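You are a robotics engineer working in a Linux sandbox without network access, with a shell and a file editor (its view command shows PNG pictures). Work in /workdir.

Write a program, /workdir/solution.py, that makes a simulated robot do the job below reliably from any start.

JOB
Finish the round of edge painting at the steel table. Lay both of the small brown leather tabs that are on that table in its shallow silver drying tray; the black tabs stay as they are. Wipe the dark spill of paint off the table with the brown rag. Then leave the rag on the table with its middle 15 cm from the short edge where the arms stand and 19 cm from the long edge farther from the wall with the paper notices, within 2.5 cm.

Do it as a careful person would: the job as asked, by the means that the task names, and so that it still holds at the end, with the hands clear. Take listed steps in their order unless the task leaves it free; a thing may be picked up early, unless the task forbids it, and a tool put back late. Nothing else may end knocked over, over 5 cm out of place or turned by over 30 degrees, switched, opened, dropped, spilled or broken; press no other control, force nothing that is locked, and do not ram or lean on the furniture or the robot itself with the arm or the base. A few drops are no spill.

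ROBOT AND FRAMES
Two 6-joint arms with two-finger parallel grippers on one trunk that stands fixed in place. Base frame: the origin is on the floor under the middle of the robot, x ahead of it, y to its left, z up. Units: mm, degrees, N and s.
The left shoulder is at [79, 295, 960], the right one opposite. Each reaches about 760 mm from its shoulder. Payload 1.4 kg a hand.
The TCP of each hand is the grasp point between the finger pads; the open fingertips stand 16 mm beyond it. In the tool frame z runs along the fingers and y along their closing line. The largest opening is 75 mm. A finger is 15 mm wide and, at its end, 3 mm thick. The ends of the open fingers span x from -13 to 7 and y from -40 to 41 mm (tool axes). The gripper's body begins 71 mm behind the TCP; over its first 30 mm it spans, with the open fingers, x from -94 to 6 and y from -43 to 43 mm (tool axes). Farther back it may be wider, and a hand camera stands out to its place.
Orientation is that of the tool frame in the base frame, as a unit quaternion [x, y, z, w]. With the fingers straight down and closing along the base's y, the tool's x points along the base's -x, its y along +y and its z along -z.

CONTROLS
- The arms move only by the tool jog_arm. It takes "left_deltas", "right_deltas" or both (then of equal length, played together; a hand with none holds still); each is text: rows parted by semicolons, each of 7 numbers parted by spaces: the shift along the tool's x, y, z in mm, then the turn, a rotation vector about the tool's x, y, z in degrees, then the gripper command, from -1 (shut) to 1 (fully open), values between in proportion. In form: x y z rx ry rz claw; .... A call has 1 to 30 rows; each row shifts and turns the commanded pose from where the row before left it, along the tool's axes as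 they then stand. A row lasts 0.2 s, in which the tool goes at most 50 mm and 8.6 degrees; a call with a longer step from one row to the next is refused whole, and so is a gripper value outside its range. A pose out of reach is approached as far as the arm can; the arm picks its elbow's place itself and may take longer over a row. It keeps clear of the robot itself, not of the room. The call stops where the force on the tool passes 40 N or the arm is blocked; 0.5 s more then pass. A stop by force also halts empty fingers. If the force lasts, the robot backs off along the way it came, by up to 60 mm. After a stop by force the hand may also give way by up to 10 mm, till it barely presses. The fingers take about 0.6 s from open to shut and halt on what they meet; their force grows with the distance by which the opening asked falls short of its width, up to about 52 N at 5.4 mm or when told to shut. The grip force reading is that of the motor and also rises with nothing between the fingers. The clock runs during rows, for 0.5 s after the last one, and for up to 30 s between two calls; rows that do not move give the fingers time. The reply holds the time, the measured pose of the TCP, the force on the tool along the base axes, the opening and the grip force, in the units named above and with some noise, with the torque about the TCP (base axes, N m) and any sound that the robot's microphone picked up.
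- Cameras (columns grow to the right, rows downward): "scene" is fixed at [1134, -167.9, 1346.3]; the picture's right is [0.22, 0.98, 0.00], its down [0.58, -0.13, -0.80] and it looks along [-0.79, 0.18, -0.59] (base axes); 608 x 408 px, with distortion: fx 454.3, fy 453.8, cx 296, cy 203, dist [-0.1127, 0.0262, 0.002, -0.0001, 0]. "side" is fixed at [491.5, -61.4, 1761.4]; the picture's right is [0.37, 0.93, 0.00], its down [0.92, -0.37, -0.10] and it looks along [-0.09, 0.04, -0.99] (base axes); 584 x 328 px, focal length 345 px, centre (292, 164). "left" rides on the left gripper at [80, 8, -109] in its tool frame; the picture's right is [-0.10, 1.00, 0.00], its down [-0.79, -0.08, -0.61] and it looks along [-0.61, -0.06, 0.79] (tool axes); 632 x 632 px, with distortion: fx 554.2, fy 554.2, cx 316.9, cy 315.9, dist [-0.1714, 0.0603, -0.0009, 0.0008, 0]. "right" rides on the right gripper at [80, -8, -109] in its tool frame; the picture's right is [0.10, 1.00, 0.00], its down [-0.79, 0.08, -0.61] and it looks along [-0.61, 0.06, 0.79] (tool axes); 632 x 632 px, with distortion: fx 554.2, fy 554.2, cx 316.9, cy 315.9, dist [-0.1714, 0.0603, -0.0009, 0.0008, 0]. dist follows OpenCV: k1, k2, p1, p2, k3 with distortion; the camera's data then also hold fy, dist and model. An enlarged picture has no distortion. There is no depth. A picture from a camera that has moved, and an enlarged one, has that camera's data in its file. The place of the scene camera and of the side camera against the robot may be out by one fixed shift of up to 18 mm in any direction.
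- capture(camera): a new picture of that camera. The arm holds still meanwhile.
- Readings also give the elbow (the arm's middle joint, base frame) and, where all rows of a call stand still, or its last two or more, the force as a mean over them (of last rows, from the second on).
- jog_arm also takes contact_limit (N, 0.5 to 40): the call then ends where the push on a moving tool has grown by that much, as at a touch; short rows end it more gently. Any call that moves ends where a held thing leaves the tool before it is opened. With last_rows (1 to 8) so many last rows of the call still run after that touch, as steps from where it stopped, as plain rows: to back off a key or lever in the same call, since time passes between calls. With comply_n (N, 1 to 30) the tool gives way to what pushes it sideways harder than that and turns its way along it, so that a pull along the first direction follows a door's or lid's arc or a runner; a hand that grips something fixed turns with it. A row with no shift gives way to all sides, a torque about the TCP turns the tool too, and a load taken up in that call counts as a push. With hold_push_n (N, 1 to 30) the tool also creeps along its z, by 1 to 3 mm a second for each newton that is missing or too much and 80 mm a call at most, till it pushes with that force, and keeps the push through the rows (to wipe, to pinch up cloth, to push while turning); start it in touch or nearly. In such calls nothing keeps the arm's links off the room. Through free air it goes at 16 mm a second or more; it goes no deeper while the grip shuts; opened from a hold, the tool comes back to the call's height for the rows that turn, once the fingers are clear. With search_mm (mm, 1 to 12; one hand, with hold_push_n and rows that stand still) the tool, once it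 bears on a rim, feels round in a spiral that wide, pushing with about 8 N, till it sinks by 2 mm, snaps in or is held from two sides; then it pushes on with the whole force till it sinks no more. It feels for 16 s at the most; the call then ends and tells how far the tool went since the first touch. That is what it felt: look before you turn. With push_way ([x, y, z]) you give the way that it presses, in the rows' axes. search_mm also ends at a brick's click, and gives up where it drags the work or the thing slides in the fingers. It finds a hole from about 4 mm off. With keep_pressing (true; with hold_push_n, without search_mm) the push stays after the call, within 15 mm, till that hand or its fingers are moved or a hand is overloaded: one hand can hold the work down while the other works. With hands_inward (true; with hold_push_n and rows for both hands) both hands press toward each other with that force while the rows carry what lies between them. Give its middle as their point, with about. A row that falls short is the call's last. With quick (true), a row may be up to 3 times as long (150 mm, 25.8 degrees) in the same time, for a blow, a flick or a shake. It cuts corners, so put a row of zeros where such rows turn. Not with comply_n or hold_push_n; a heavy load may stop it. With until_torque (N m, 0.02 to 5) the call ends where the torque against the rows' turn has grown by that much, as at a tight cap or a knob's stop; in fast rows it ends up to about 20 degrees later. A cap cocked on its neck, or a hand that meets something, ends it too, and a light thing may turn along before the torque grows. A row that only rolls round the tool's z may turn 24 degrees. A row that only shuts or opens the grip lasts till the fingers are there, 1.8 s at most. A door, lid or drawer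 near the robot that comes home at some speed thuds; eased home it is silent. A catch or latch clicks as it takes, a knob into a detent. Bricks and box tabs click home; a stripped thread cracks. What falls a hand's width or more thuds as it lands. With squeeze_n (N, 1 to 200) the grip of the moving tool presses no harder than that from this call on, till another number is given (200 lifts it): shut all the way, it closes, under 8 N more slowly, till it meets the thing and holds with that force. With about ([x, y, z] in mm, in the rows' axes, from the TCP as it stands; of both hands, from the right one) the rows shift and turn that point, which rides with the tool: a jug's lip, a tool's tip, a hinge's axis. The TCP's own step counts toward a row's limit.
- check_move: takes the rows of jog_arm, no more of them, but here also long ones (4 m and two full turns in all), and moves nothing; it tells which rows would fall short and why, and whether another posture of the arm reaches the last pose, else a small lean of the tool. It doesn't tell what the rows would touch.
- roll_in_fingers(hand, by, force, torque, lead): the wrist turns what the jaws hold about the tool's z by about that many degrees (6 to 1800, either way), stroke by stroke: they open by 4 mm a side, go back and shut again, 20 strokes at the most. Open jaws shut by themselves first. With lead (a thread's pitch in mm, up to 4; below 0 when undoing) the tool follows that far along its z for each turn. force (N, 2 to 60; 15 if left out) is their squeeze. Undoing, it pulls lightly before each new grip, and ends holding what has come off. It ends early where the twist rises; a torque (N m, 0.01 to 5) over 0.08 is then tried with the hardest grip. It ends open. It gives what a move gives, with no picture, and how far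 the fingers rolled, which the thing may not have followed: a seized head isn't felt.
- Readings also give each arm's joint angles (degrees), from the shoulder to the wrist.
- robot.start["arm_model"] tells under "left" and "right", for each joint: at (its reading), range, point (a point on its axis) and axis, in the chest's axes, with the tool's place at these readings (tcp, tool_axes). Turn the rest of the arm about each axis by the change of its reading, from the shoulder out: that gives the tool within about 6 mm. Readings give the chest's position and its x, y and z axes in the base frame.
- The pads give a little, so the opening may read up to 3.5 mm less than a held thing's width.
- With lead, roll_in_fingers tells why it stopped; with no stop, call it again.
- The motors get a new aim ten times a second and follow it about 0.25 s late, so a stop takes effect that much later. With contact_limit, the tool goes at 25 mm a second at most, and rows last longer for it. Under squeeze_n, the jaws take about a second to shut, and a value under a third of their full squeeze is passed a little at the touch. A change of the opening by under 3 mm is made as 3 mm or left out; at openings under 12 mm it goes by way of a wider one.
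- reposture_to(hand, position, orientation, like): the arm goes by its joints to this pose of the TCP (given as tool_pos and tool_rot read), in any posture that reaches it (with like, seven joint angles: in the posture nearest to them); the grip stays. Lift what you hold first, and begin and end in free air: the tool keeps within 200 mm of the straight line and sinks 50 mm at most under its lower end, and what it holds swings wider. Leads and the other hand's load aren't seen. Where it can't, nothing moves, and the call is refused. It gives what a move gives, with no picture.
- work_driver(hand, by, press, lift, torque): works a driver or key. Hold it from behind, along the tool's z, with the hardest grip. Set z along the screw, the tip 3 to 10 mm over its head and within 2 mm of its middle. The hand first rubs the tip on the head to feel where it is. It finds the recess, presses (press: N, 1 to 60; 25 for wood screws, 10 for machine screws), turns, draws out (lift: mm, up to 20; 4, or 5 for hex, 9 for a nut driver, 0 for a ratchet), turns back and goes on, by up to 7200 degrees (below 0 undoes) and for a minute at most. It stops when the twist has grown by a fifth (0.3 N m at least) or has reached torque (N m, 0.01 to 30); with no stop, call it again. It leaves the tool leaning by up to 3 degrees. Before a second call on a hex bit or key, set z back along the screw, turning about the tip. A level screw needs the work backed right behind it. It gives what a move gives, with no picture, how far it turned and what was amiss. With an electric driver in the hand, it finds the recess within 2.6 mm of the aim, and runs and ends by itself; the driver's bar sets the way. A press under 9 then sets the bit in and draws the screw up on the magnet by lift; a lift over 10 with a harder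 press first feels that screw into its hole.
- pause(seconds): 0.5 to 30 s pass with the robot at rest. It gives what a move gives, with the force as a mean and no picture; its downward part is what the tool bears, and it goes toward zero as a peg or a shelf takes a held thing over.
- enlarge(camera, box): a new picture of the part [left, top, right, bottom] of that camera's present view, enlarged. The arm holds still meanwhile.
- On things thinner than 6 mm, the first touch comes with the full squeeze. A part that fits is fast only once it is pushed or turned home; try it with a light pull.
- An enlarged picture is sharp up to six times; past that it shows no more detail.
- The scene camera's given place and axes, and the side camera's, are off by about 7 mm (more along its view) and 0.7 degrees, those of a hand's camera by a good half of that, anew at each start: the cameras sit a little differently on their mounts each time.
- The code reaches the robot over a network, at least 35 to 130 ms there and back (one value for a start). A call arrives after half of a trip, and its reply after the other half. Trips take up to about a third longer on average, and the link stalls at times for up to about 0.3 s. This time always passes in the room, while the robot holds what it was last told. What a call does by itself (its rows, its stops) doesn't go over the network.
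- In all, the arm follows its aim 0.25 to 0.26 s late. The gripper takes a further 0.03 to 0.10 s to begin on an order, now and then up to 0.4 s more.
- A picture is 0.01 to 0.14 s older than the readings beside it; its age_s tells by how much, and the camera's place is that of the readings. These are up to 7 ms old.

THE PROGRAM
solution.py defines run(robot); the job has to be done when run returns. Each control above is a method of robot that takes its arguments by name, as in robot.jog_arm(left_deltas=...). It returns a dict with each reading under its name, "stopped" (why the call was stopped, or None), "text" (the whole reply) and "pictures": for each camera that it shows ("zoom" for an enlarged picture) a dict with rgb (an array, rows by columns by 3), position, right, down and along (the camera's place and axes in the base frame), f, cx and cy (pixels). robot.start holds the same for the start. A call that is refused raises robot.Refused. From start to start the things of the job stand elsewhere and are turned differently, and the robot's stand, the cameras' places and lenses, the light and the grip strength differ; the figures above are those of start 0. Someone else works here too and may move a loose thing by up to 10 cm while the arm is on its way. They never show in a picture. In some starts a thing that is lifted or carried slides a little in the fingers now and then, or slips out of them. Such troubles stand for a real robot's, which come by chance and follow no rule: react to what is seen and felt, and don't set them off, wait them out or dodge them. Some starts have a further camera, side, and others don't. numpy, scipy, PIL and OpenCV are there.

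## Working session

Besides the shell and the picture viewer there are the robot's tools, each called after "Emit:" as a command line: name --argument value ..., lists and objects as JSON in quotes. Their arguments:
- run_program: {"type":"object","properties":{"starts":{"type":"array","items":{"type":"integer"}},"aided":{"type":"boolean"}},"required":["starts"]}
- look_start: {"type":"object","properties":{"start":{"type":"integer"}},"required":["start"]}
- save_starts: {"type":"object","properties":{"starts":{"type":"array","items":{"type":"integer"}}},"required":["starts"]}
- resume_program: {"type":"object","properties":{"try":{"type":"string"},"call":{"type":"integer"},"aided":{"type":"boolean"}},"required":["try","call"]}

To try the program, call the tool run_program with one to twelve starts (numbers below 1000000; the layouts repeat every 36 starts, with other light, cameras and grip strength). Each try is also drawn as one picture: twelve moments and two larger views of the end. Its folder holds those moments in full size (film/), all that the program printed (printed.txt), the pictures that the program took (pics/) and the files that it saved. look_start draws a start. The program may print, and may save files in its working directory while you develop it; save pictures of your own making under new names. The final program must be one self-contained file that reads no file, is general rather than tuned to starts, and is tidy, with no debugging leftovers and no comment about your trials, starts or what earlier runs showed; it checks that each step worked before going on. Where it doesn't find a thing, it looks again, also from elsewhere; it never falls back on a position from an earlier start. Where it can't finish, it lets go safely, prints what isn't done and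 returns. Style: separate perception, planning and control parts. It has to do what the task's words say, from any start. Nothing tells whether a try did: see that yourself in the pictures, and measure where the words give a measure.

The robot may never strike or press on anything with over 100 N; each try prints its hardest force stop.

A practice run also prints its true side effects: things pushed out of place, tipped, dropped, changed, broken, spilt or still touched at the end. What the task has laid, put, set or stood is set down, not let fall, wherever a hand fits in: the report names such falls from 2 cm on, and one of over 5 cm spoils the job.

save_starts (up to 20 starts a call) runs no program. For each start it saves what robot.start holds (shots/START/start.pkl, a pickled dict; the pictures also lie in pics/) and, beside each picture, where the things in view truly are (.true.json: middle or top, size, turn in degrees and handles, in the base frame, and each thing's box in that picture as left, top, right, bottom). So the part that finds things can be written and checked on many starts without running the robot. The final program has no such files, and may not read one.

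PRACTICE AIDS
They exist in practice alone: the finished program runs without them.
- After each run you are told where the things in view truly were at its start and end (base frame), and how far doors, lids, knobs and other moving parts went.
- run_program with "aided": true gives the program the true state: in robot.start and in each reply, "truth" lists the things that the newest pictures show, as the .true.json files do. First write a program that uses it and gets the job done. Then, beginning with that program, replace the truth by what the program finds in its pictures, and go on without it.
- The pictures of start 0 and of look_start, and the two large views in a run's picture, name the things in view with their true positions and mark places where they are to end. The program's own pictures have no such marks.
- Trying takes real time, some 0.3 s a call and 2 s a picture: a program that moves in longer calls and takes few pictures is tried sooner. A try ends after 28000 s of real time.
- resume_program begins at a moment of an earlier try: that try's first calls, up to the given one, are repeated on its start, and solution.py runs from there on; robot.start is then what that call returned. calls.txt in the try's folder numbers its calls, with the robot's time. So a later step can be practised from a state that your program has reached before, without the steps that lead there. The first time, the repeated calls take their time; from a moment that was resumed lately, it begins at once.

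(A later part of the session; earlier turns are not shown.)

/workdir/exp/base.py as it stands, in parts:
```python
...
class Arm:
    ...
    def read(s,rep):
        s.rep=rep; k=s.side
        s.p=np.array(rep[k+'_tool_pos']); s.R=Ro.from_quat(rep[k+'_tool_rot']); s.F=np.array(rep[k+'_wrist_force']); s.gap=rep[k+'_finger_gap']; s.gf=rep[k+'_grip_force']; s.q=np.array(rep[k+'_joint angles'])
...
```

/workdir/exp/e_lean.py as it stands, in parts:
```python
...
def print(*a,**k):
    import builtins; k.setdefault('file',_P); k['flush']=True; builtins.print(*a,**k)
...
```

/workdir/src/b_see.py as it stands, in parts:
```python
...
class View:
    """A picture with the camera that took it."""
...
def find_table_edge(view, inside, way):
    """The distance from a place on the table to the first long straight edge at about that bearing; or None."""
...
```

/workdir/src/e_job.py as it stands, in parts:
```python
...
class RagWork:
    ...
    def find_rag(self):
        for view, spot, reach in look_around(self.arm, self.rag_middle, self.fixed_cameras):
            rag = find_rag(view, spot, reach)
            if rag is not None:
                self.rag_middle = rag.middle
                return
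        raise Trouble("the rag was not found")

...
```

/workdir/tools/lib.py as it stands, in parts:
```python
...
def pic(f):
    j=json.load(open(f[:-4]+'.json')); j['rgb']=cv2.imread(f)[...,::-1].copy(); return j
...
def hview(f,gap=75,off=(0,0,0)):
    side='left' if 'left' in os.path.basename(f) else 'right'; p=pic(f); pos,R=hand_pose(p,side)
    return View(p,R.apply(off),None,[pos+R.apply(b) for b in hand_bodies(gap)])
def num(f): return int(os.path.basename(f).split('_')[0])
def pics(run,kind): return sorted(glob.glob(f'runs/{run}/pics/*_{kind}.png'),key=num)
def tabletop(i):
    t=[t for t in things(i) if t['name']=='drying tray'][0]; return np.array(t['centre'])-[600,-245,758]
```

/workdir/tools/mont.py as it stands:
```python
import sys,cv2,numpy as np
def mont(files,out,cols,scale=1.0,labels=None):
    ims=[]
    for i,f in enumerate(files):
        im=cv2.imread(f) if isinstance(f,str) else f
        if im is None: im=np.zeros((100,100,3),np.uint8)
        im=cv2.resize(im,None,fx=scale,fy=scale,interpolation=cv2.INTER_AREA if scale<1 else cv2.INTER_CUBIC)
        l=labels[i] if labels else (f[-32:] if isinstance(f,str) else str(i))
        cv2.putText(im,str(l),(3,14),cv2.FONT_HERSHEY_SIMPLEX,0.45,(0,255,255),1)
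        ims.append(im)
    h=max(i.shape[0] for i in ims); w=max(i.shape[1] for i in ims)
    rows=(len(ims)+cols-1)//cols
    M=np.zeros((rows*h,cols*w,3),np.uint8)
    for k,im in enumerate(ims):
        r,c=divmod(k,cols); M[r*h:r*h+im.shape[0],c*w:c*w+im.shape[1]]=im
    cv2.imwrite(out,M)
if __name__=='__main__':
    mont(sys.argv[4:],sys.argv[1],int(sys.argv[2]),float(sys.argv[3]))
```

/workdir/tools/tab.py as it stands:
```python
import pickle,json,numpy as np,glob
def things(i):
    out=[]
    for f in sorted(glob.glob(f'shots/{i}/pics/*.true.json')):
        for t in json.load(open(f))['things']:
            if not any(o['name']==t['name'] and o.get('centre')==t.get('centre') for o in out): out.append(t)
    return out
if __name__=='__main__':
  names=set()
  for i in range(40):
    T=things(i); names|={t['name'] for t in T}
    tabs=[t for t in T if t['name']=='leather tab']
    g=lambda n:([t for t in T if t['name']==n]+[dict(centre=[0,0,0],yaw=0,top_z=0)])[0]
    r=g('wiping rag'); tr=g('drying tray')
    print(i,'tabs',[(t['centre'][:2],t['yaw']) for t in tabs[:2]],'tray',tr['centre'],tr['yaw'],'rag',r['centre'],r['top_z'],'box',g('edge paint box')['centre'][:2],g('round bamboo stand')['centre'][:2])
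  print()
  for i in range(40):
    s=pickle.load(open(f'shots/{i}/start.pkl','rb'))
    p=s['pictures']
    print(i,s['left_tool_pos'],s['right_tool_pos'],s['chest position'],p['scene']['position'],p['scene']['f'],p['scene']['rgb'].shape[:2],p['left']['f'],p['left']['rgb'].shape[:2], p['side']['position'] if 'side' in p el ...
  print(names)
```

```bash
cd /workdir && cat > tools/t_edge.py <<'EOF'
exec(open('tools/lib.py').read())
import re
from multiprocessing import Pool
def items():
    out=[]
    for run in sorted(os.listdir('runs')):
        k=int(run[:3]); s=int(run.split('start')[1])
        if k not in (27,30,31,36,37,49) and k<51: continue
        if not os.path.exists(f'runs/{run}/pics/000_scene.png'): continue
        off=tabletop(s%36)
        lefts=pics(run,'left')
        first=[num(f) for f in lefts if num(f)>0]
        if not first: continue
        for f in lefts:
            p=pic(f)
            if num(f)>0 and p['position'][2]>1105: out.append((f,'left',off))
        for kind in('scene','side'):
            for f in pics(run,kind):
                if num(f)>first[0]: out.append((f,kind,off))
    return out
def load(f,kind): return hview(f) if kind=='left' else View(pic(f))
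def one(a):
    f,kind,off=a; v=load(f,kind)
    rag=find_rag(v,np.array([440,320,750])+off,200)
    if rag is None: return f,kind,None
    e={w:find_table_edge(v,rag.middle,w) for w in (180,90)}
    ex=None if e[180] is None else rag.middle[0]-e[180]-(300+off[0])
    ey=None if e[90] is None else rag.middle[1]+e[90]-(460+off[1])
    return f,kind,(rag.whole,ex,ey,rag.middle[:2]-off[:2])
if __name__=='__main__':
    cv2.setNumThreads(1)
    res=Pool(8).map(one,items())
    for kind in('left','scene','side'):
        r=[x for x in res if x[1]==kind]; ok=[x for x in r if x[2] is not None]
        print(kind,len(r),'rag found',len(ok),'whole',sum(x[2][0] for x in ok),'no x',sum(x[2][1] is None for x in ok),'no y',sum(x[2][2] is None for x in ok))
        for x in ok:
            if max(abs(x[2][1] or 0),abs(x[2][2] or 0))>42: print('   gross',x[0],x[2])
EOF
nproc; time python3 tools/t_edge.py
```

```text
2
left 117 rag found 117 whole 115 no x 2 no y 0
   gross runs/027_start7/pics/830_left.png (np.True_, np.float64(37.44569198917026), np.float64(-96.37012263099217), array([494.95, 291.63]))
scene 112 rag found 112 whole 93 no x 0 no y 24
   gross runs/027_start0/pics/260_scene.png (np.True_, np.float64(-232.92441860465118), np.float64(2.820130813953483), array([431.58, 357.82]))
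   gross runs/030_start15/pics/275_scene.png (np.True_, np.float64(-162.14273978229613), np.float64(7.16317518997738), array([446.86, 357.66]))
   gross runs/031_start21/pics/319_scene.png (np.True_, np.float64(-237.5403697415582), np.float64(2.3493680437653097), array([435.96, 348.35]))
   gross runs/031_start21/pics/353_scene.png (np.True_, np.float64(-237.3111173080498), np.float64(2.779884736939948), array([442.19, 267.78]))
   gross runs/036_start26/pics/284_scene.png (np.True_, np.float64(-182.74289099526067), np.float64(-1.0513428120063395), array([457.76, 358.45]))
   gross runs/036_start27/pics/307_scene.png (np.True_, np.float64(-200.96033606877688), np.float64(-1.2270418132083023), array([463.54, 362.77]))
   gross runs/036_start29/pics/291_scene.png (np.True_, np.float64(-261.2548736462094), np.float64(-0.7346570397111805), array([418.25, 355.77]))
   gross runs/036_start32/pics/378_scene.png (np.True_, np.float64(-194.4673387096774), np.float64(-15.956048387096757), array([450.53, 346.54]))
   gross runs/037_start286/pics/290_scene.png (np.True_, np.float64(-213.80283529192315), np.float64(8.208449916060431), array([437.2 , 370.71]))
   gross runs/049_start1014/pics/322_scene.png (np.True_, np.float64(-5.999182338511844), np.float64(44.514717906786586), array([439.5 , 393.51]))
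   gross runs/049_start1014/pics/358_scene.png (np.True_, np.float64(-5.540839303991788), np.float64(44.027123848515885), array([441.46, 307.53]))
   gross runs/049_start1016/pics/324_scene.png (np.True_, np.float64(-216.34810606060609), np.float64(-18.523863636363615), array([437.65, 339.48]))
   gross runs/049_start1021/pics/322_scene.png (np.True_, np.float64(-109.19475806451612), np.float64(-9.217338709677392), array([465.31, 350.28]))
   gross runs/049_start1021/pics/367_scene.png (np.True_, np.float64(-110.39185639229424), np.float64(-11.137040280210158), array([341.11, 253.86]))
side 112 rag found 112 whole 92 no x 0 no y 26
   gross runs/031_start14/pics/282_side.png (np.True_, np.float64(-99.42782589384854), np.float64(21.74716855429716), array([439.07, 381.25]))
   gross runs/049_start1012/pics/281_side.png (np.True_, np.float64(20.737874314635178), np.float64(-44.441374947279655), array([454.24, 345.06]))
   gross runs/049_start1021/pics/368_side.png (np.True_, np.float64(-94.32326772715021), np.float64(-11.150444863844712), array([340.68, 247.85]))
real	0m34.981s
user	0m46.778s
sys	0m8.988s
```

```bash
cd /workdir; ls; wc -l src/*; cat build.sh; cat src/a_head.py; cat src/b_see.py
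```

```text
__pycache__
build.sh
exp
pics
runs
shots
solution.py
src
start0
tools
view
   59 src/a_head.py
  451 src/b_see.py
  170 src/c_plan.py
  239 src/d_arm.py
  346 src/e_job.py
 1265 total
#!/bin/sh
cd /workdir && cat src/*.py $@ > solution.py && python3 -m py_compile solution.py && wc -l solution.py
"""Edge-painting round: brown tabs into the tray, spill wiped up, rag left at its place.

Lengths are in mm, angles in degrees, places in the robot's base frame.
"""
from dataclasses import dataclass, replace

import cv2
import numpy as np
from scipy.ndimage import map_coordinates
from scipy.optimize import least_squares
from scipy.spatial import ConvexHull
from scipy.spatial.transform import Rotation

UP = np.array([0.0, 0.0, 1.0])
TABLE_Z = 750.0
TAB_SIZE = np.array([31.0, 16.0, 2.0])
TAB_FACE = (31.1, 14.98, 6.7)           # length, width and corner radius inside the bevel
TRAY_SIZE = np.array([180.0, 130.0, 16.0])
BOX_HEIGHT = 58.0
RAG_HEIGHT = 12.0
RAG_PLACE = {180: 150.0, 90: 190.0}     # bearing of a table edge (the arms', the one away from the wall): distance
WORK_AREA = np.array([520.0, 0.0, TABLE_Z])
WORK_RADIUS = 420.0
CLEAR_Z = TABLE_Z + 100.0               # from here up, a hand passes over all that is on the table

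FINGERTIP = np.array([0.0, 0.0, 16.0])  # between the fingertips, in the tool frame
FINGER_OUTLINE = np.array([             # of one fingertip as its hand's camera sees it, from the pad out
    [-12.1, 0, 8.7], [-6.1, 0, 15.4], [4.9, 0, 14.8], [4.9, 1, 15.0],
    [4.9, 2, 15.8], [4.9, 3.1, 14.7], [4.9, 7.5, -10.3]])
HAND_CAMERA = np.array([80.0, 0.0, -109.0])
FULL_GAP = 75.0
FULL_SQUEEZE = 200.0                    # N; more than the gripper has


class Trouble(Exception):
    """A step did not work out."""


class NotFound(Trouble):
    """A search of the whole work area was in vain."""


def turn(axis, degrees):
    return Rotation.from_rotvec(np.radians(degrees) * np.asarray(axis, float))


def heading(degrees):
    return np.array([np.cos(np.radians(degrees)), np.sin(np.radians(degrees)), 0.0])


def bearing(vector):
    return np.degrees(np.arctan2(vector[1], vector[0]))


def apart(a, b):
    """Distance between two places, seen from above."""
    return np.hypot(a[0] - b[0], a[1] - b[1])


# ---------------------------------------------------------------- perception

@dataclass
class Flat:
    """A flat thing: the middle of its top, and its axes (x lengthwise, z out of the top)."""
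    middle: np.ndarray
    axes: Rotation

    @property
    def normal(self):
        return self.axes.apply(UP)

    def to_base(self, points):
        points = np.asarray(points, float)
        return self.middle + points @ self.axes.as_matrix().T[:points.shape[-1]]

    def to_own(self, points):
        return (np.asarray(points, float) - self.middle) @ self.axes.as_matrix()


def level_at(middle, yaw=0.0):
    return Flat(np.asarray(middle, float), turn(UP, yaw))


class View:
    """A picture with the camera that took it."""

    def __init__(self, picture, offset=0.0, cast=None, hidden=()):
        self.rgb = picture["rgb"].astype(np.float32)
        self.origin = np.asarray(picture["position"], float) + offset
        self.axes = np.array([picture["right"], picture["down"], picture["along"]], float)
        self.focal = np.array([picture["f"], picture.get("fy", picture["f"])], float)
        self.centre = np.array([picture["cx"], picture["cy"]], float)
        self.dist = np.asarray(picture.get("dist", np.zeros(5)), float)
        self.size = np.array(self.rgb.shape[1::-1])
        logs = np.log(cv2.GaussianBlur(self.rgb, (0, 0), 1.0) + 4)
        tint = logs[..., :2] - logs[..., 1:]
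        self.grey = self.rgb.mean(axis=2)
        if cast is None:
            neutral = (self.grey > 40) & (self.grey < 230) & (np.abs(tint).max(axis=2) < 0.15)
            cast = np.median(tint[neutral], axis=0) if neutral.any() else np.zeros(2)
        self.cast = cast
        self.red, self.yellow = np.float32(np.moveaxis(tint - cast, 2, 0))
        self.free = np.ones(self.grey.shape, np.uint8)
        for body in hidden:
            cv2.fillConvexPoly(self.free, cv2.convexHull(np.int32(self.project(body))), 0)

    def project(self, points):
        seen = (np.asarray(points, float) - self.origin) @ self.axes.T
        depth = np.maximum(seen[..., 2], 1e-3)
        x, y = seen[..., 0] / depth, seen[..., 1] / depth
        k1, k2, p1, p2, k3 = self.dist
        r2 = np.minimum(x * x + y * y, 1.2)
        gain = 1 + r2 * (k1 + r2 * (k2 + r2 * k3))
        bent = np.stack([x * gain + 2 * p1 * x * y + p2 * (r2 + 2 * x * x),
                         y * gain + p1 * (r2 + 2 * y * y) + 2 * p2 * x * y], axis=-1)
        return np.clip(bent * self.focal + self.centre, -5000, 5000)

    def rays(self, pixels):
        bent = (np.asarray(pixels, float).reshape(-1, 1, 2) - self.centre) / self.focal
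        flat = cv2.undistortPoints(bent, np.eye(3), self.dist).reshape(-1, 2)
        return np.c_[flat, np.ones(len(flat))] @ self.axes

    def on_level(self, pixels, z):
        rays = self.rays(pixels)
        return self.origin + rays * (z - self.origin[2]) / np.minimum(rays[:, 2:], -1e-3)

    def from_above(self, plane, half, step, *layers):
        """A square of the plane, rows along its x, columns along its y: what is in sight, then the layers."""
        ticks = np.arange(-half, half + step / 2, step)
        pixels = np.float32(self.project(plane.to_base(np.stack(np.meshgrid(ticks, ticks, indexing="ij"), -1))))
        in_sight = cv2.remap(self.free, pixels, None, cv2.INTER_NEAREST)
        maps = [cv2.remap(layer, pixels, None, cv2.INTER_LINEAR, borderMode=cv2.BORDER_REPLICATE)
                for layer in layers]
        return (cv2.erode(in_sight, np.ones((5, 5), np.uint8)) > 0, *maps)

    def box_round(self, point, radius):
        """The square of the picture that holds a ball round the point."""
        half = np.clip(radius * self.focal[0] / np.linalg.norm(point - self.origin),
                       self.size[0] / 12, self.size.min() / 2)
        middle = np.clip(self.project(point), half, self.size - half)
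        return [int(v) for v in (*(middle - half), *(middle + half))]


def hand_bodies(gap):
    """Corners of the fingers and of the gripper's body, in the tool frame."""
    finger = np.array([[7, -1, 17], [7, 5, 17], [-8, -1, 17], [-14, -1, 8], [7, 10, -10],
                       [0, 30, -55], [0, 30, -75], [-60, -1, -60], [0, -1, -75]]) + [0, gap / 2, 0]
    body = [[x, y, z] for x in (8, -94) for y in (-75, 75) for z in (-62, -90)]
    return [finger, finger * [1, -1, 1], np.array(body)]


def measure_camera_offset(view, pos, rot, gap):
    """How far a hand's camera sits from its given place (tool axes), told by the fingertips; or None."""
    logs = np.log(cv2.GaussianBlur(view.rgb.max(axis=2), (0, 0), 0.8) + 10)
    tips, pixels = [], []
    for side in (-1, 1):
        corners = pos + rot.apply((FINGER_OUTLINE + [0, gap / 2, 0]) * [1, side, 1])
        drawn = view.project(corners)
        run = np.r_[0, np.cumsum(np.linalg.norm(np.diff(drawn, axis=0), axis=1))]
        ticks = np.arange(0, run[-1], 1.5)
        line = np.c_[np.interp(ticks, run, drawn[:, 0]), np.interp(ticks, run, drawn[:, 1])]
        out = side * np.gradient(line, axis=0)[:, ::-1] * [1, -1]
        out *= 1.2 / np.linalg.norm(out, axis=1, keepdims=True)
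        weight = 1.0 + 3.0 * (np.abs(ticks - run[3]) < 7)
        shift = np.zeros(2)
        for span, step in ((40, 1.0), (1, 0.2)):
            shifts = shift + np.stack(np.meshgrid(*[np.arange(-span, span + step / 2, step)] * 2), -1).reshape(-1, 1, 2)
            outer, inner = (cv2.remap(logs, np.float32(line + shifts + way), None, cv2.INTER_LINEAR)
                            for way in (out, -out))
            match = np.tanh((outer - inner) / 0.3) @ weight / weight.sum()
            shift = shifts[np.argmax(match), 0]
        if match.max() < 0.7:
            return None
        tips.append(corners[3])
        pixels.append(drawn[3] + shift)
    fit = least_squares(lambda v: (view.project(np.array(tips) - rot.apply(v)) - pixels).ravel(), np.zeros(3))
    return fit.x if np.abs(fit.fun).max() < 2.0 and np.linalg.norm(fit.x) < 18 else None


def brown_patches(view, z=TABLE_Z + TAB_SIZE[2], least_red=0.28):
    """Rough poses of the patches that have the brown tabs' colour and about their size."""
    mask = np.uint8((view.red > 0.8 * least_red) & (view.yellow > 0.25 * least_red))
    for outline in cv2.findContours(mask, cv2.RETR_EXTERNAL, cv2.CHAIN_APPROX_NONE)[0]:
        if len(outline) < 10:
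            continue
        moments = cv2.moments(np.float32(view.on_level(outline, z)[:, :2]))
        if not 60 < moments["m00"] < 1200:
            continue
        inside = cv2.drawContours(np.zeros_like(mask), [outline], 0, 1, -1) > 0
        red, yellow = np.median(view.red[inside]), np.median(view.yellow[inside])
        if red > least_red and 0.35 * red < yellow < 1.05 * red:
            yaw = np.degrees(np.arctan2(2 * moments["mu11"], moments["mu20"] - moments["mu02"])) / 2
            middle = [moments["m10"] / moments["m00"], moments["m01"] / moments["m00"], z]
            yield level_at(middle, yaw)


def is_brown_at(view, place):
    """Whether a brown tab's face or edge shows at a place."""
    column, row = np.int32(view.project(place))
    return np.percentile((view.red + view.yellow)[row - 8:row + 9, column - 8:column + 9], 85) > 0.2


def off_outline(points, length, width, radius):
    """Signed distance from a rounded rectangle."""
    over = np.abs(points) - [length / 2 - radius, width / 2 - radius]
    return np.linalg.norm(np.maximum(over, 0), axis=-1) + np.minimum(over.max(axis=-1), 0) - radius


def outline_points(length, width, radius, count):
    """Points along a rounded rectangle, with their outward normals."""
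    ways = np.array([heading(a)[:2] for a in np.arange(count) * 360 / count]) * [length, width]
    points = ways / 2
    for _ in range(4):
        out = np.sign(points) * np.maximum(np.abs(points) - [length / 2 - radius, width / 2 - radius], 0)
        out /= np.linalg.norm(out, axis=1, keepdims=True)
        points = points - out * off_outline(points, length, width, radius)[:, None]
    return points, out


def face_border(view, tones, tab, span):
    """Pixels where, going outward near the expected outline, the colour of a tab's top has fallen to half."""
    points, out = outline_points(*TAB_FACE, 120)
    ticks = np.arange(-span - 0.5, span, 0.03)
    probes = view.project(tab.to_base(points[:, None] + ticks[:, None] * out[:, None]))
    across = cv2.remap(tones, np.float32(probes), None, cv2.INTER_LINEAR)
    inside = across[:, :16].mean(axis=1, keepdims=True)
    ended = (across < inside / 2).any(axis=2)
    found = np.flatnonzero(ended.any(axis=1) & (inside[:, 0] > [8, 2]).all(axis=1))
    return probes[found, ended[found].argmax(axis=1)]


def nearest_patch(view, place, reach):
    """The brown patch within reach of a place, or else one that a sheen makes paler; or None."""
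    for least_red in (0.28, 0.17):
        patches = [patch for patch in brown_patches(view, place[2], least_red) if apart(patch.middle, place) < reach]
        if patches:
            return min(patches, key=lambda patch: apart(patch.middle, place))
    return None


def off_face(tab, view, rays):
    """How far outside the outline of a tab's face the rays meet its plane, as the camera sees it."""
    eye, ways = tab.to_own(view.origin), rays @ tab.axes.as_matrix()
    points = (eye - ways * eye[2] / np.minimum(ways[:, 2:], -0.05))[:, :2]
    off = off_outline(points, *TAB_FACE)
    out = np.c_[[off_outline(points + way, *TAB_FACE) - off for way in np.eye(2) * 0.01]].T / 0.01
    return off * np.sqrt(np.maximum(1 - (out @ eye[:2] / np.linalg.norm(eye)) ** 2, 0.02))


def adjust_tab(tab, view, pixels, slack, same_slope=False):
    """The pose near the given one whose outline best meets the pixels, and how far each of them is off then."""
    rays = view.rays(pixels)

    def pose(v):
        return Flat(tab.middle + v[:3], tab.axes * turn(UP * v[3] if same_slope else v[3:], 1.0))

    fit = least_squares(lambda v: off_face(pose(v), view, rays), np.zeros(4 if same_slope else 6),
                        loss="cauchy", f_scale=slack, max_nfev=40)
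    return pose(fit.x), np.abs(fit.fun)


def fit_tab(view, guess, same_slope):
    """The pose of the brown tab at about the guess, from its known outline in an enlarged picture; or None.

    Where the slope is taken over from the guess, part of the tab may be hidden. Else it may lie at any slope.
    """
    r, g, b = cv2.split(cv2.GaussianBlur(view.rgb, (0, 0), 1.5))
    r, b = r * np.exp(-view.cast[0]), b * np.exp(view.cast[1])
    tones = np.float32(np.dstack([r - b, (r + b) / 2 - g]))     # the second tells the face from its tan bevel
    brown = (view.red > 0.14) & (view.yellow > 0.04)
    core = brown & (np.linalg.norm(np.indices(brown.shape).T - view.project(guess.middle)[::-1], axis=2).T < 60)
    if not core.any():
        return None
    face = np.uint8(brown & (tones > np.median(tones[core], axis=0) / 2).all(axis=2))
    contours = cv2.findContours(cv2.morphologyEx(face, cv2.MORPH_OPEN, np.ones((5, 5), np.uint8)),
                                cv2.RETR_EXTERNAL, cv2.CHAIN_APPROX_NONE)[0]
    contours = [contour[:, 0] for contour in contours if len(contour) > 120]
    if not contours:
        return None
    pixels = min(contours, key=lambda contour: np.linalg.norm(contour.mean(axis=0) - view.project(guess.middle)))
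    pixels = pixels[::len(pixels) // 60]
    starts = [guess]
    if not same_slope:
        starts += [Flat(guess.middle, guess.axes * turn(heading(way), 45)) for way in range(0, 360, 90)]
    fits = []
    for start in starts:
        tab, _ = adjust_tab(start, view, pixels, 1.0, same_slope)
        for span in (2.5, 1.2, 0.7):
            border = face_border(view, tones, tab, span)
            if len(border) < 50:
                break
            tab, off = adjust_tab(tab, view, border, span / 8, same_slope)
        else:
            if np.sum(off < 0.2) > (70 if same_slope else 90) and tab.normal[2] > -0.2:
                fits.append((np.minimum(off, 0.2).mean() - 0.002 * len(off) - 0.01 * tab.normal[2], tab))
    if not fits:
        return None
    tab = min(fits, key=lambda fit: fit[0])[1]
    flipped = (guess.axes.inv() * tab.axes).as_matrix()[0, 0] < 0
    return Flat(tab.middle, tab.axes * turn(UP, 180 * flipped))


class Clearance:
    """The distance, round a tab, to the nearest outline of anything else."""
    HALF, STEP = 36.0, 0.25

    def __init__(self, view, tab):
        logs = np.log(cv2.GaussianBlur(view.grey, (0, 0), 1.0) + 10)
        in_sight, logs = view.from_above(tab, self.HALF, self.STEP, logs)
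        fine, coarse = (np.hypot(*np.gradient(cv2.GaussianBlur(logs, (0, 0), s / self.STEP), self.STEP))
                        for s in (0.15, 1.0))
        own = off_outline(np.moveaxis(np.indices(logs.shape), 0, 2) * self.STEP - self.HALF, *TAB_FACE) < 2.0
        self.edges = (fine - coarse > 0.08) & in_sight & ~own
        self.distance = cv2.distanceTransform(np.uint8(~self.edges), cv2.DIST_L2, 5) * self.STEP

    def least(self, points):
        return map_coordinates(self.distance, (points.T + self.HALF) / self.STEP, order=1, mode="nearest").min()


class Box:
    """The paint box, as seen from above."""

    def __init__(self, points):
        hull = ConvexHull(points[:, :2])
        self.sides, self.area = hull.equations, hull.volume
        self.middle = np.r_[points[:, :2].mean(axis=0), TABLE_Z]

    def distance(self, points):
        return (points[..., :2] @ self.sides[:, :2].T + self.sides[:, 2]).max(axis=-1)


def find_box(view):
    """The largest pink patch of about the paint box's size; or None."""
    step = 2.0
    plane = level_at(WORK_AREA + BOX_HEIGHT * UP)
    in_sight, red, yellow = view.from_above(plane, WORK_RADIUS, step, view.red, view.yellow)
    pink = np.uint8(in_sight & (red > 0.4) & (yellow < -0.1))
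    pink = cv2.morphologyEx(pink, cv2.MORPH_OPEN, np.ones((2, 2), np.uint8))
    count, labels = cv2.connectedComponents(cv2.dilate(pink, np.ones((9, 9), np.uint8)))
    patches = [np.argwhere((labels == k) & (pink > 0)) * step - WORK_RADIUS for k in range(1, count)]
    boxes = [Box(plane.to_base(patch)) for patch in patches if len(patch) > 500]
    return max((box for box in boxes if 9000 < box.area < 40000), key=lambda box: box.area, default=None)


def find_tray(view, near, reach):
    """The tray's rim within reach of a place: a bright, even field with straight edges on all sides; or None."""
    step = 2.0
    half = reach + np.linalg.norm(TRAY_SIZE[:2]) / 2
    along, across = np.int32(TRAY_SIZE[:2] / 2 / step - 1)
    logs = np.log(cv2.GaussianBlur(view.grey, (0, 0), 0.8) + 20)
    dark = np.log(0.48 * np.percentile(view.grey, 95) + 20)
    best, tray = 0.65, None
    for yaw in range(-90, 90, 3):
        plane = level_at([near[0], near[1], TABLE_Z + TRAY_SIZE[2]], yaw)
        in_sight, field = view.from_above(plane, half, step, logs)
        dx, dy = (np.abs(slope) for slope in np.gradient(field))
        seen = np.float32(in_sight)

        def mean(values, size):
            return cv2.blur(np.float32(values) * seen, size) / (cv2.blur(seen, size) + 0.05)

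        ends = mean(cv2.dilate(np.uint8(dx > 0.04 + 3 * dy), np.ones((5, 1), np.uint8)), (2 * across - 12, 1))
        flanks = mean(cv2.dilate(np.uint8(dy > 0.04 + 3 * dx), np.ones((1, 5), np.uint8)), (1, 2 * along - 12))
        sides = np.sort([np.roll(ends, along, 0), np.roll(ends, -along, 0),
                         np.roll(flanks, across, 1), np.roll(flanks, -across, 1)], axis=0)
        clutter = mean((dx + dy > 0.05) | (field < dark), (2 * across - 16, 2 * along - 16))
        score = cv2.GaussianBlur(np.float32(sides.mean(axis=0) + sides[0] / 2 - 2 * clutter), (0, 0), 1.0)
        offsets = np.moveaxis(np.indices(score.shape), 0, 2) * step - half
        score[np.linalg.norm(offsets, axis=2) > reach] = 0
        if score.max() > best:
            best, tray = score.max(), Flat(plane.to_base(offsets.reshape(-1, 2)[score.argmax()]), plane.axes)
    return tray


def lies_in(tray, place):
    return np.all(np.abs(tray.to_own(place)[:2]) < TRAY_SIZE[:2] / 2 - 4)


@dataclass
class Rag:
    middle: np.ndarray
    outline: np.ndarray
    area: float
    whole: bool         # nothing of it is hidden or cut off

    def depth_at(self, place):
        """How far a place lies inside the outline."""
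        return cv2.pointPolygonTest(np.float32(self.outline[:, :2]), (float(place[0]), float(place[1])), True)


def find_rag(view, near, reach):
    """The largest dull brown patch of a rag's size within reach of a place; or None."""
    step, half = 2.0, reach + 130.0
    plane = level_at([near[0], near[1], TABLE_Z + RAG_HEIGHT])
    in_sight, red, yellow, grey = view.from_above(plane, half, step, view.red, view.yellow, view.grey)
    disc = cv2.getStructuringElement(cv2.MORPH_ELLIPSE, (13, 13))
    mask = np.uint8(in_sight & (red > 0.075) & (red < 0.4) & (grey < 190))
    mask = cv2.morphologyEx(cv2.morphologyEx(mask, cv2.MORPH_CLOSE, np.ones((3, 3), np.uint8)), cv2.MORPH_OPEN, disc)
    rags = []
    for outline in cv2.findContours(mask, cv2.RETR_EXTERNAL, cv2.CHAIN_APPROX_NONE)[0]:
        inside = cv2.drawContours(np.zeros_like(mask), [outline], 0, 1, -1)
        area = inside.sum() * step ** 2
        middle = plane.to_base(np.argwhere(inside).mean(axis=0) * step - half)
        dull = np.median(yellow[inside > 0]) < 0.6 * np.median(red[inside > 0]) < 0.17
        if dull and 4000 < area < 45000 and apart(middle, near) < reach:
            whole = in_sight[cv2.dilate(inside, np.ones((5, 5), np.uint8)) > 0].all()
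            rags.append(Rag(middle, plane.to_base(outline[:, 0, ::-1] * step - half), area, whole))
    return max(rags, key=lambda rag: rag.area, default=None)


def find_table_edge(view, inside, way):
    """The distance from a place on the table to the first long straight edge at about that bearing; or None."""
    step, half = 1.5, 480.0
    plane = level_at([inside[0], inside[1], TABLE_Z], way)
    in_sight, logs = view.from_above(plane, half, step, np.log(cv2.GaussianBlur(view.grey, (0, 0), 0.8) + 20))
    across, along = (np.abs(slope) for slope in np.gradient(cv2.GaussianBlur(logs, (0, 0), sigmaX=5.0, sigmaY=0.8)))
    crest = (across >= np.roll(across, 1, 0)) & (across > np.roll(across, -1, 0))
    out, side = (np.argwhere(in_sight & crest & (across > 0.012 + 5 * along)) * step - half).T
    ahead = (out > 60) & (np.abs(side) < 260)
    out, side = out[ahead], side[ahead]
    slants = np.radians(np.arange(-7, 7.1, 0.25))
    votes = np.array([np.histogram(out * np.cos(a) + side * np.sin(a), np.arange(0, half, step))[0] for a in slants])
    length = cv2.blur(np.float32(votes), (2, 1)) * 2 * step
    enough = np.flatnonzero(length.max(axis=0) > max(170.0, 0.5 * length.max()))
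    if not len(enough):
        return None
    return (enough[0] + length[:, enough[0]:enough[0] + 6].max(axis=0).argmax()) * step


def rag_to_edges(view, near):
    """The distances from the rag's middle to the table's edges that this picture tells, by the edge's bearing."""
    rag = find_rag(view, near, 180)
    if rag is None or not rag.whole:
        return {}
    distances = {way: find_table_edge(view, rag.middle, way) for way in RAG_PLACE}
    return {way: distance for way, distance in distances.items() if distance is not None}


@dataclass
class Spill:
    middle: np.ndarray
    outline: np.ndarray
    evidence: float


def step_outward(logs, points, ways):
    """The sudden part of the rise in brightness at these points of a map, along these ways."""
    def at(distance):
        return map_coordinates(logs, np.moveaxis(points + distance * ways, -1, 0), order=1, mode="nearest")

    return 1.5 * (at(1.5) - at(-1.5)) - 0.5 * (at(4.5) - at(-4.5))


def trace_rim(logs, centre):
    """The smooth loop round a centre along which it gets sharply brighter outward, and the share of it that does."""
    ways, radii = np.array([heading(a)[:2] for a in range(0, 360, 4)]), np.arange(12.0, 56.0)
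    gain = np.tanh(step_outward(logs, centre + radii[:, None, None] * ways, ways).T / 0.05)
    bend = 0.1 * (radii - radii[:, None]) ** 2
    total, sources = np.zeros(len(radii)), []
    for row in np.tile(gain, (3, 1)):
        sources.append((total - bend).argmax(axis=1))
        total = (total - bend).max(axis=1) + row
    track = [total.argmax()]
    for source in sources[:0:-1]:
        track.append(source[track[-1]])
    track = np.array(track[::-1][len(ways):2 * len(ways)])
    return centre + radii[track, None] * ways, np.mean(gain[np.arange(len(ways)), track] > 0.45)


def find_spill(view, near, reach):
    """A puddle: a dark, sharply rimmed patch on the bare steel, with no hard edges in it or about it; or None."""
    half = reach + 70.0
    plane = level_at([near[0], near[1], TABLE_Z])
    in_sight, logs, red = view.from_above(plane, half, 1.0, np.log(view.grey + 20), view.red)
    fine, coarse = (np.hypot(*np.gradient(cv2.GaussianBlur(logs, (0, 0), s))) for s in (1.0, 3.0))
    foreign = cv2.morphologyEx(np.uint8(~in_sight | (np.abs(red) > 0.08)), cv2.MORPH_OPEN, np.ones((5, 5), np.uint8))
    edges = np.uint8(fine - coarse > 0.008) & (1 - cv2.dilate(foreign, np.ones((13, 13), np.uint8)))
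    edges = cv2.morphologyEx(edges, cv2.MORPH_CLOSE, np.ones((5, 5), np.uint8))
    hard = (fine - coarse > 0.05) | (foreign > 0)
    spills = []
    for contour in cv2.findContours(edges, cv2.RETR_EXTERNAL, cv2.CHAIN_APPROX_NONE)[0]:
        (column, row), sides, _ = cv2.minAreaRect(contour)
        if min(sides) < 22 or max(sides) > 120 or np.hypot(row - half, column - half) > reach:
            continue
        line, rimmed = trace_rim(cv2.GaussianBlur(logs, (0, 0), 0.7), np.array([row, column]))
        inside = cv2.fillPoly(np.zeros_like(edges), [np.int32(line[:, ::-1] + 0.5)], 1)
        from_rim = cv2.distanceTransform(1 - inside, cv2.DIST_L2, 3) + cv2.distanceTransform(inside, cv2.DIST_L2, 3)
        about = (from_rim > 4) & ((inside > 0) | (from_rim < 10))
        if inside.sum() > 900:
            spills.append(Spill(plane.to_base(np.argwhere(inside).mean(axis=0) - half), plane.to_base(line - half),
                                rimmed - 3 * hard[about].mean()))
    return max(spills, key=lambda spill: spill.evidence, default=None)


def stain_left(view, spill):
    """The step in brightness across the spill's former outline, as a share; None where that is out of sight."""
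    half = 90.0
    plane = level_at(spill.middle)
    in_sight, logs, red = view.from_above(plane, half, 1.0, np.log(view.grey + 20), view.red)
    bare = cv2.erode(np.uint8(in_sight & (np.abs(cv2.blur(red, (3, 3))) < 0.08)), np.ones((13, 13), np.uint8))
    line = plane.to_own(spill.outline)[:, :2]
    line = line[map_coordinates(bare, (line + half).T, order=0) > 0]
    if len(line) < 0.7 * len(spill.outline):
        return None
    shifts = np.stack(np.meshgrid(*[np.arange(-8, 9)] * 2), -1).reshape(-1, 1, 2)
    steps = step_outward(cv2.GaussianBlur(logs, (0, 0), 0.7), line + half + shifts,
                         line / np.linalg.norm(line, axis=1, keepdims=True))
    return np.median(steps, axis=1).max()
```

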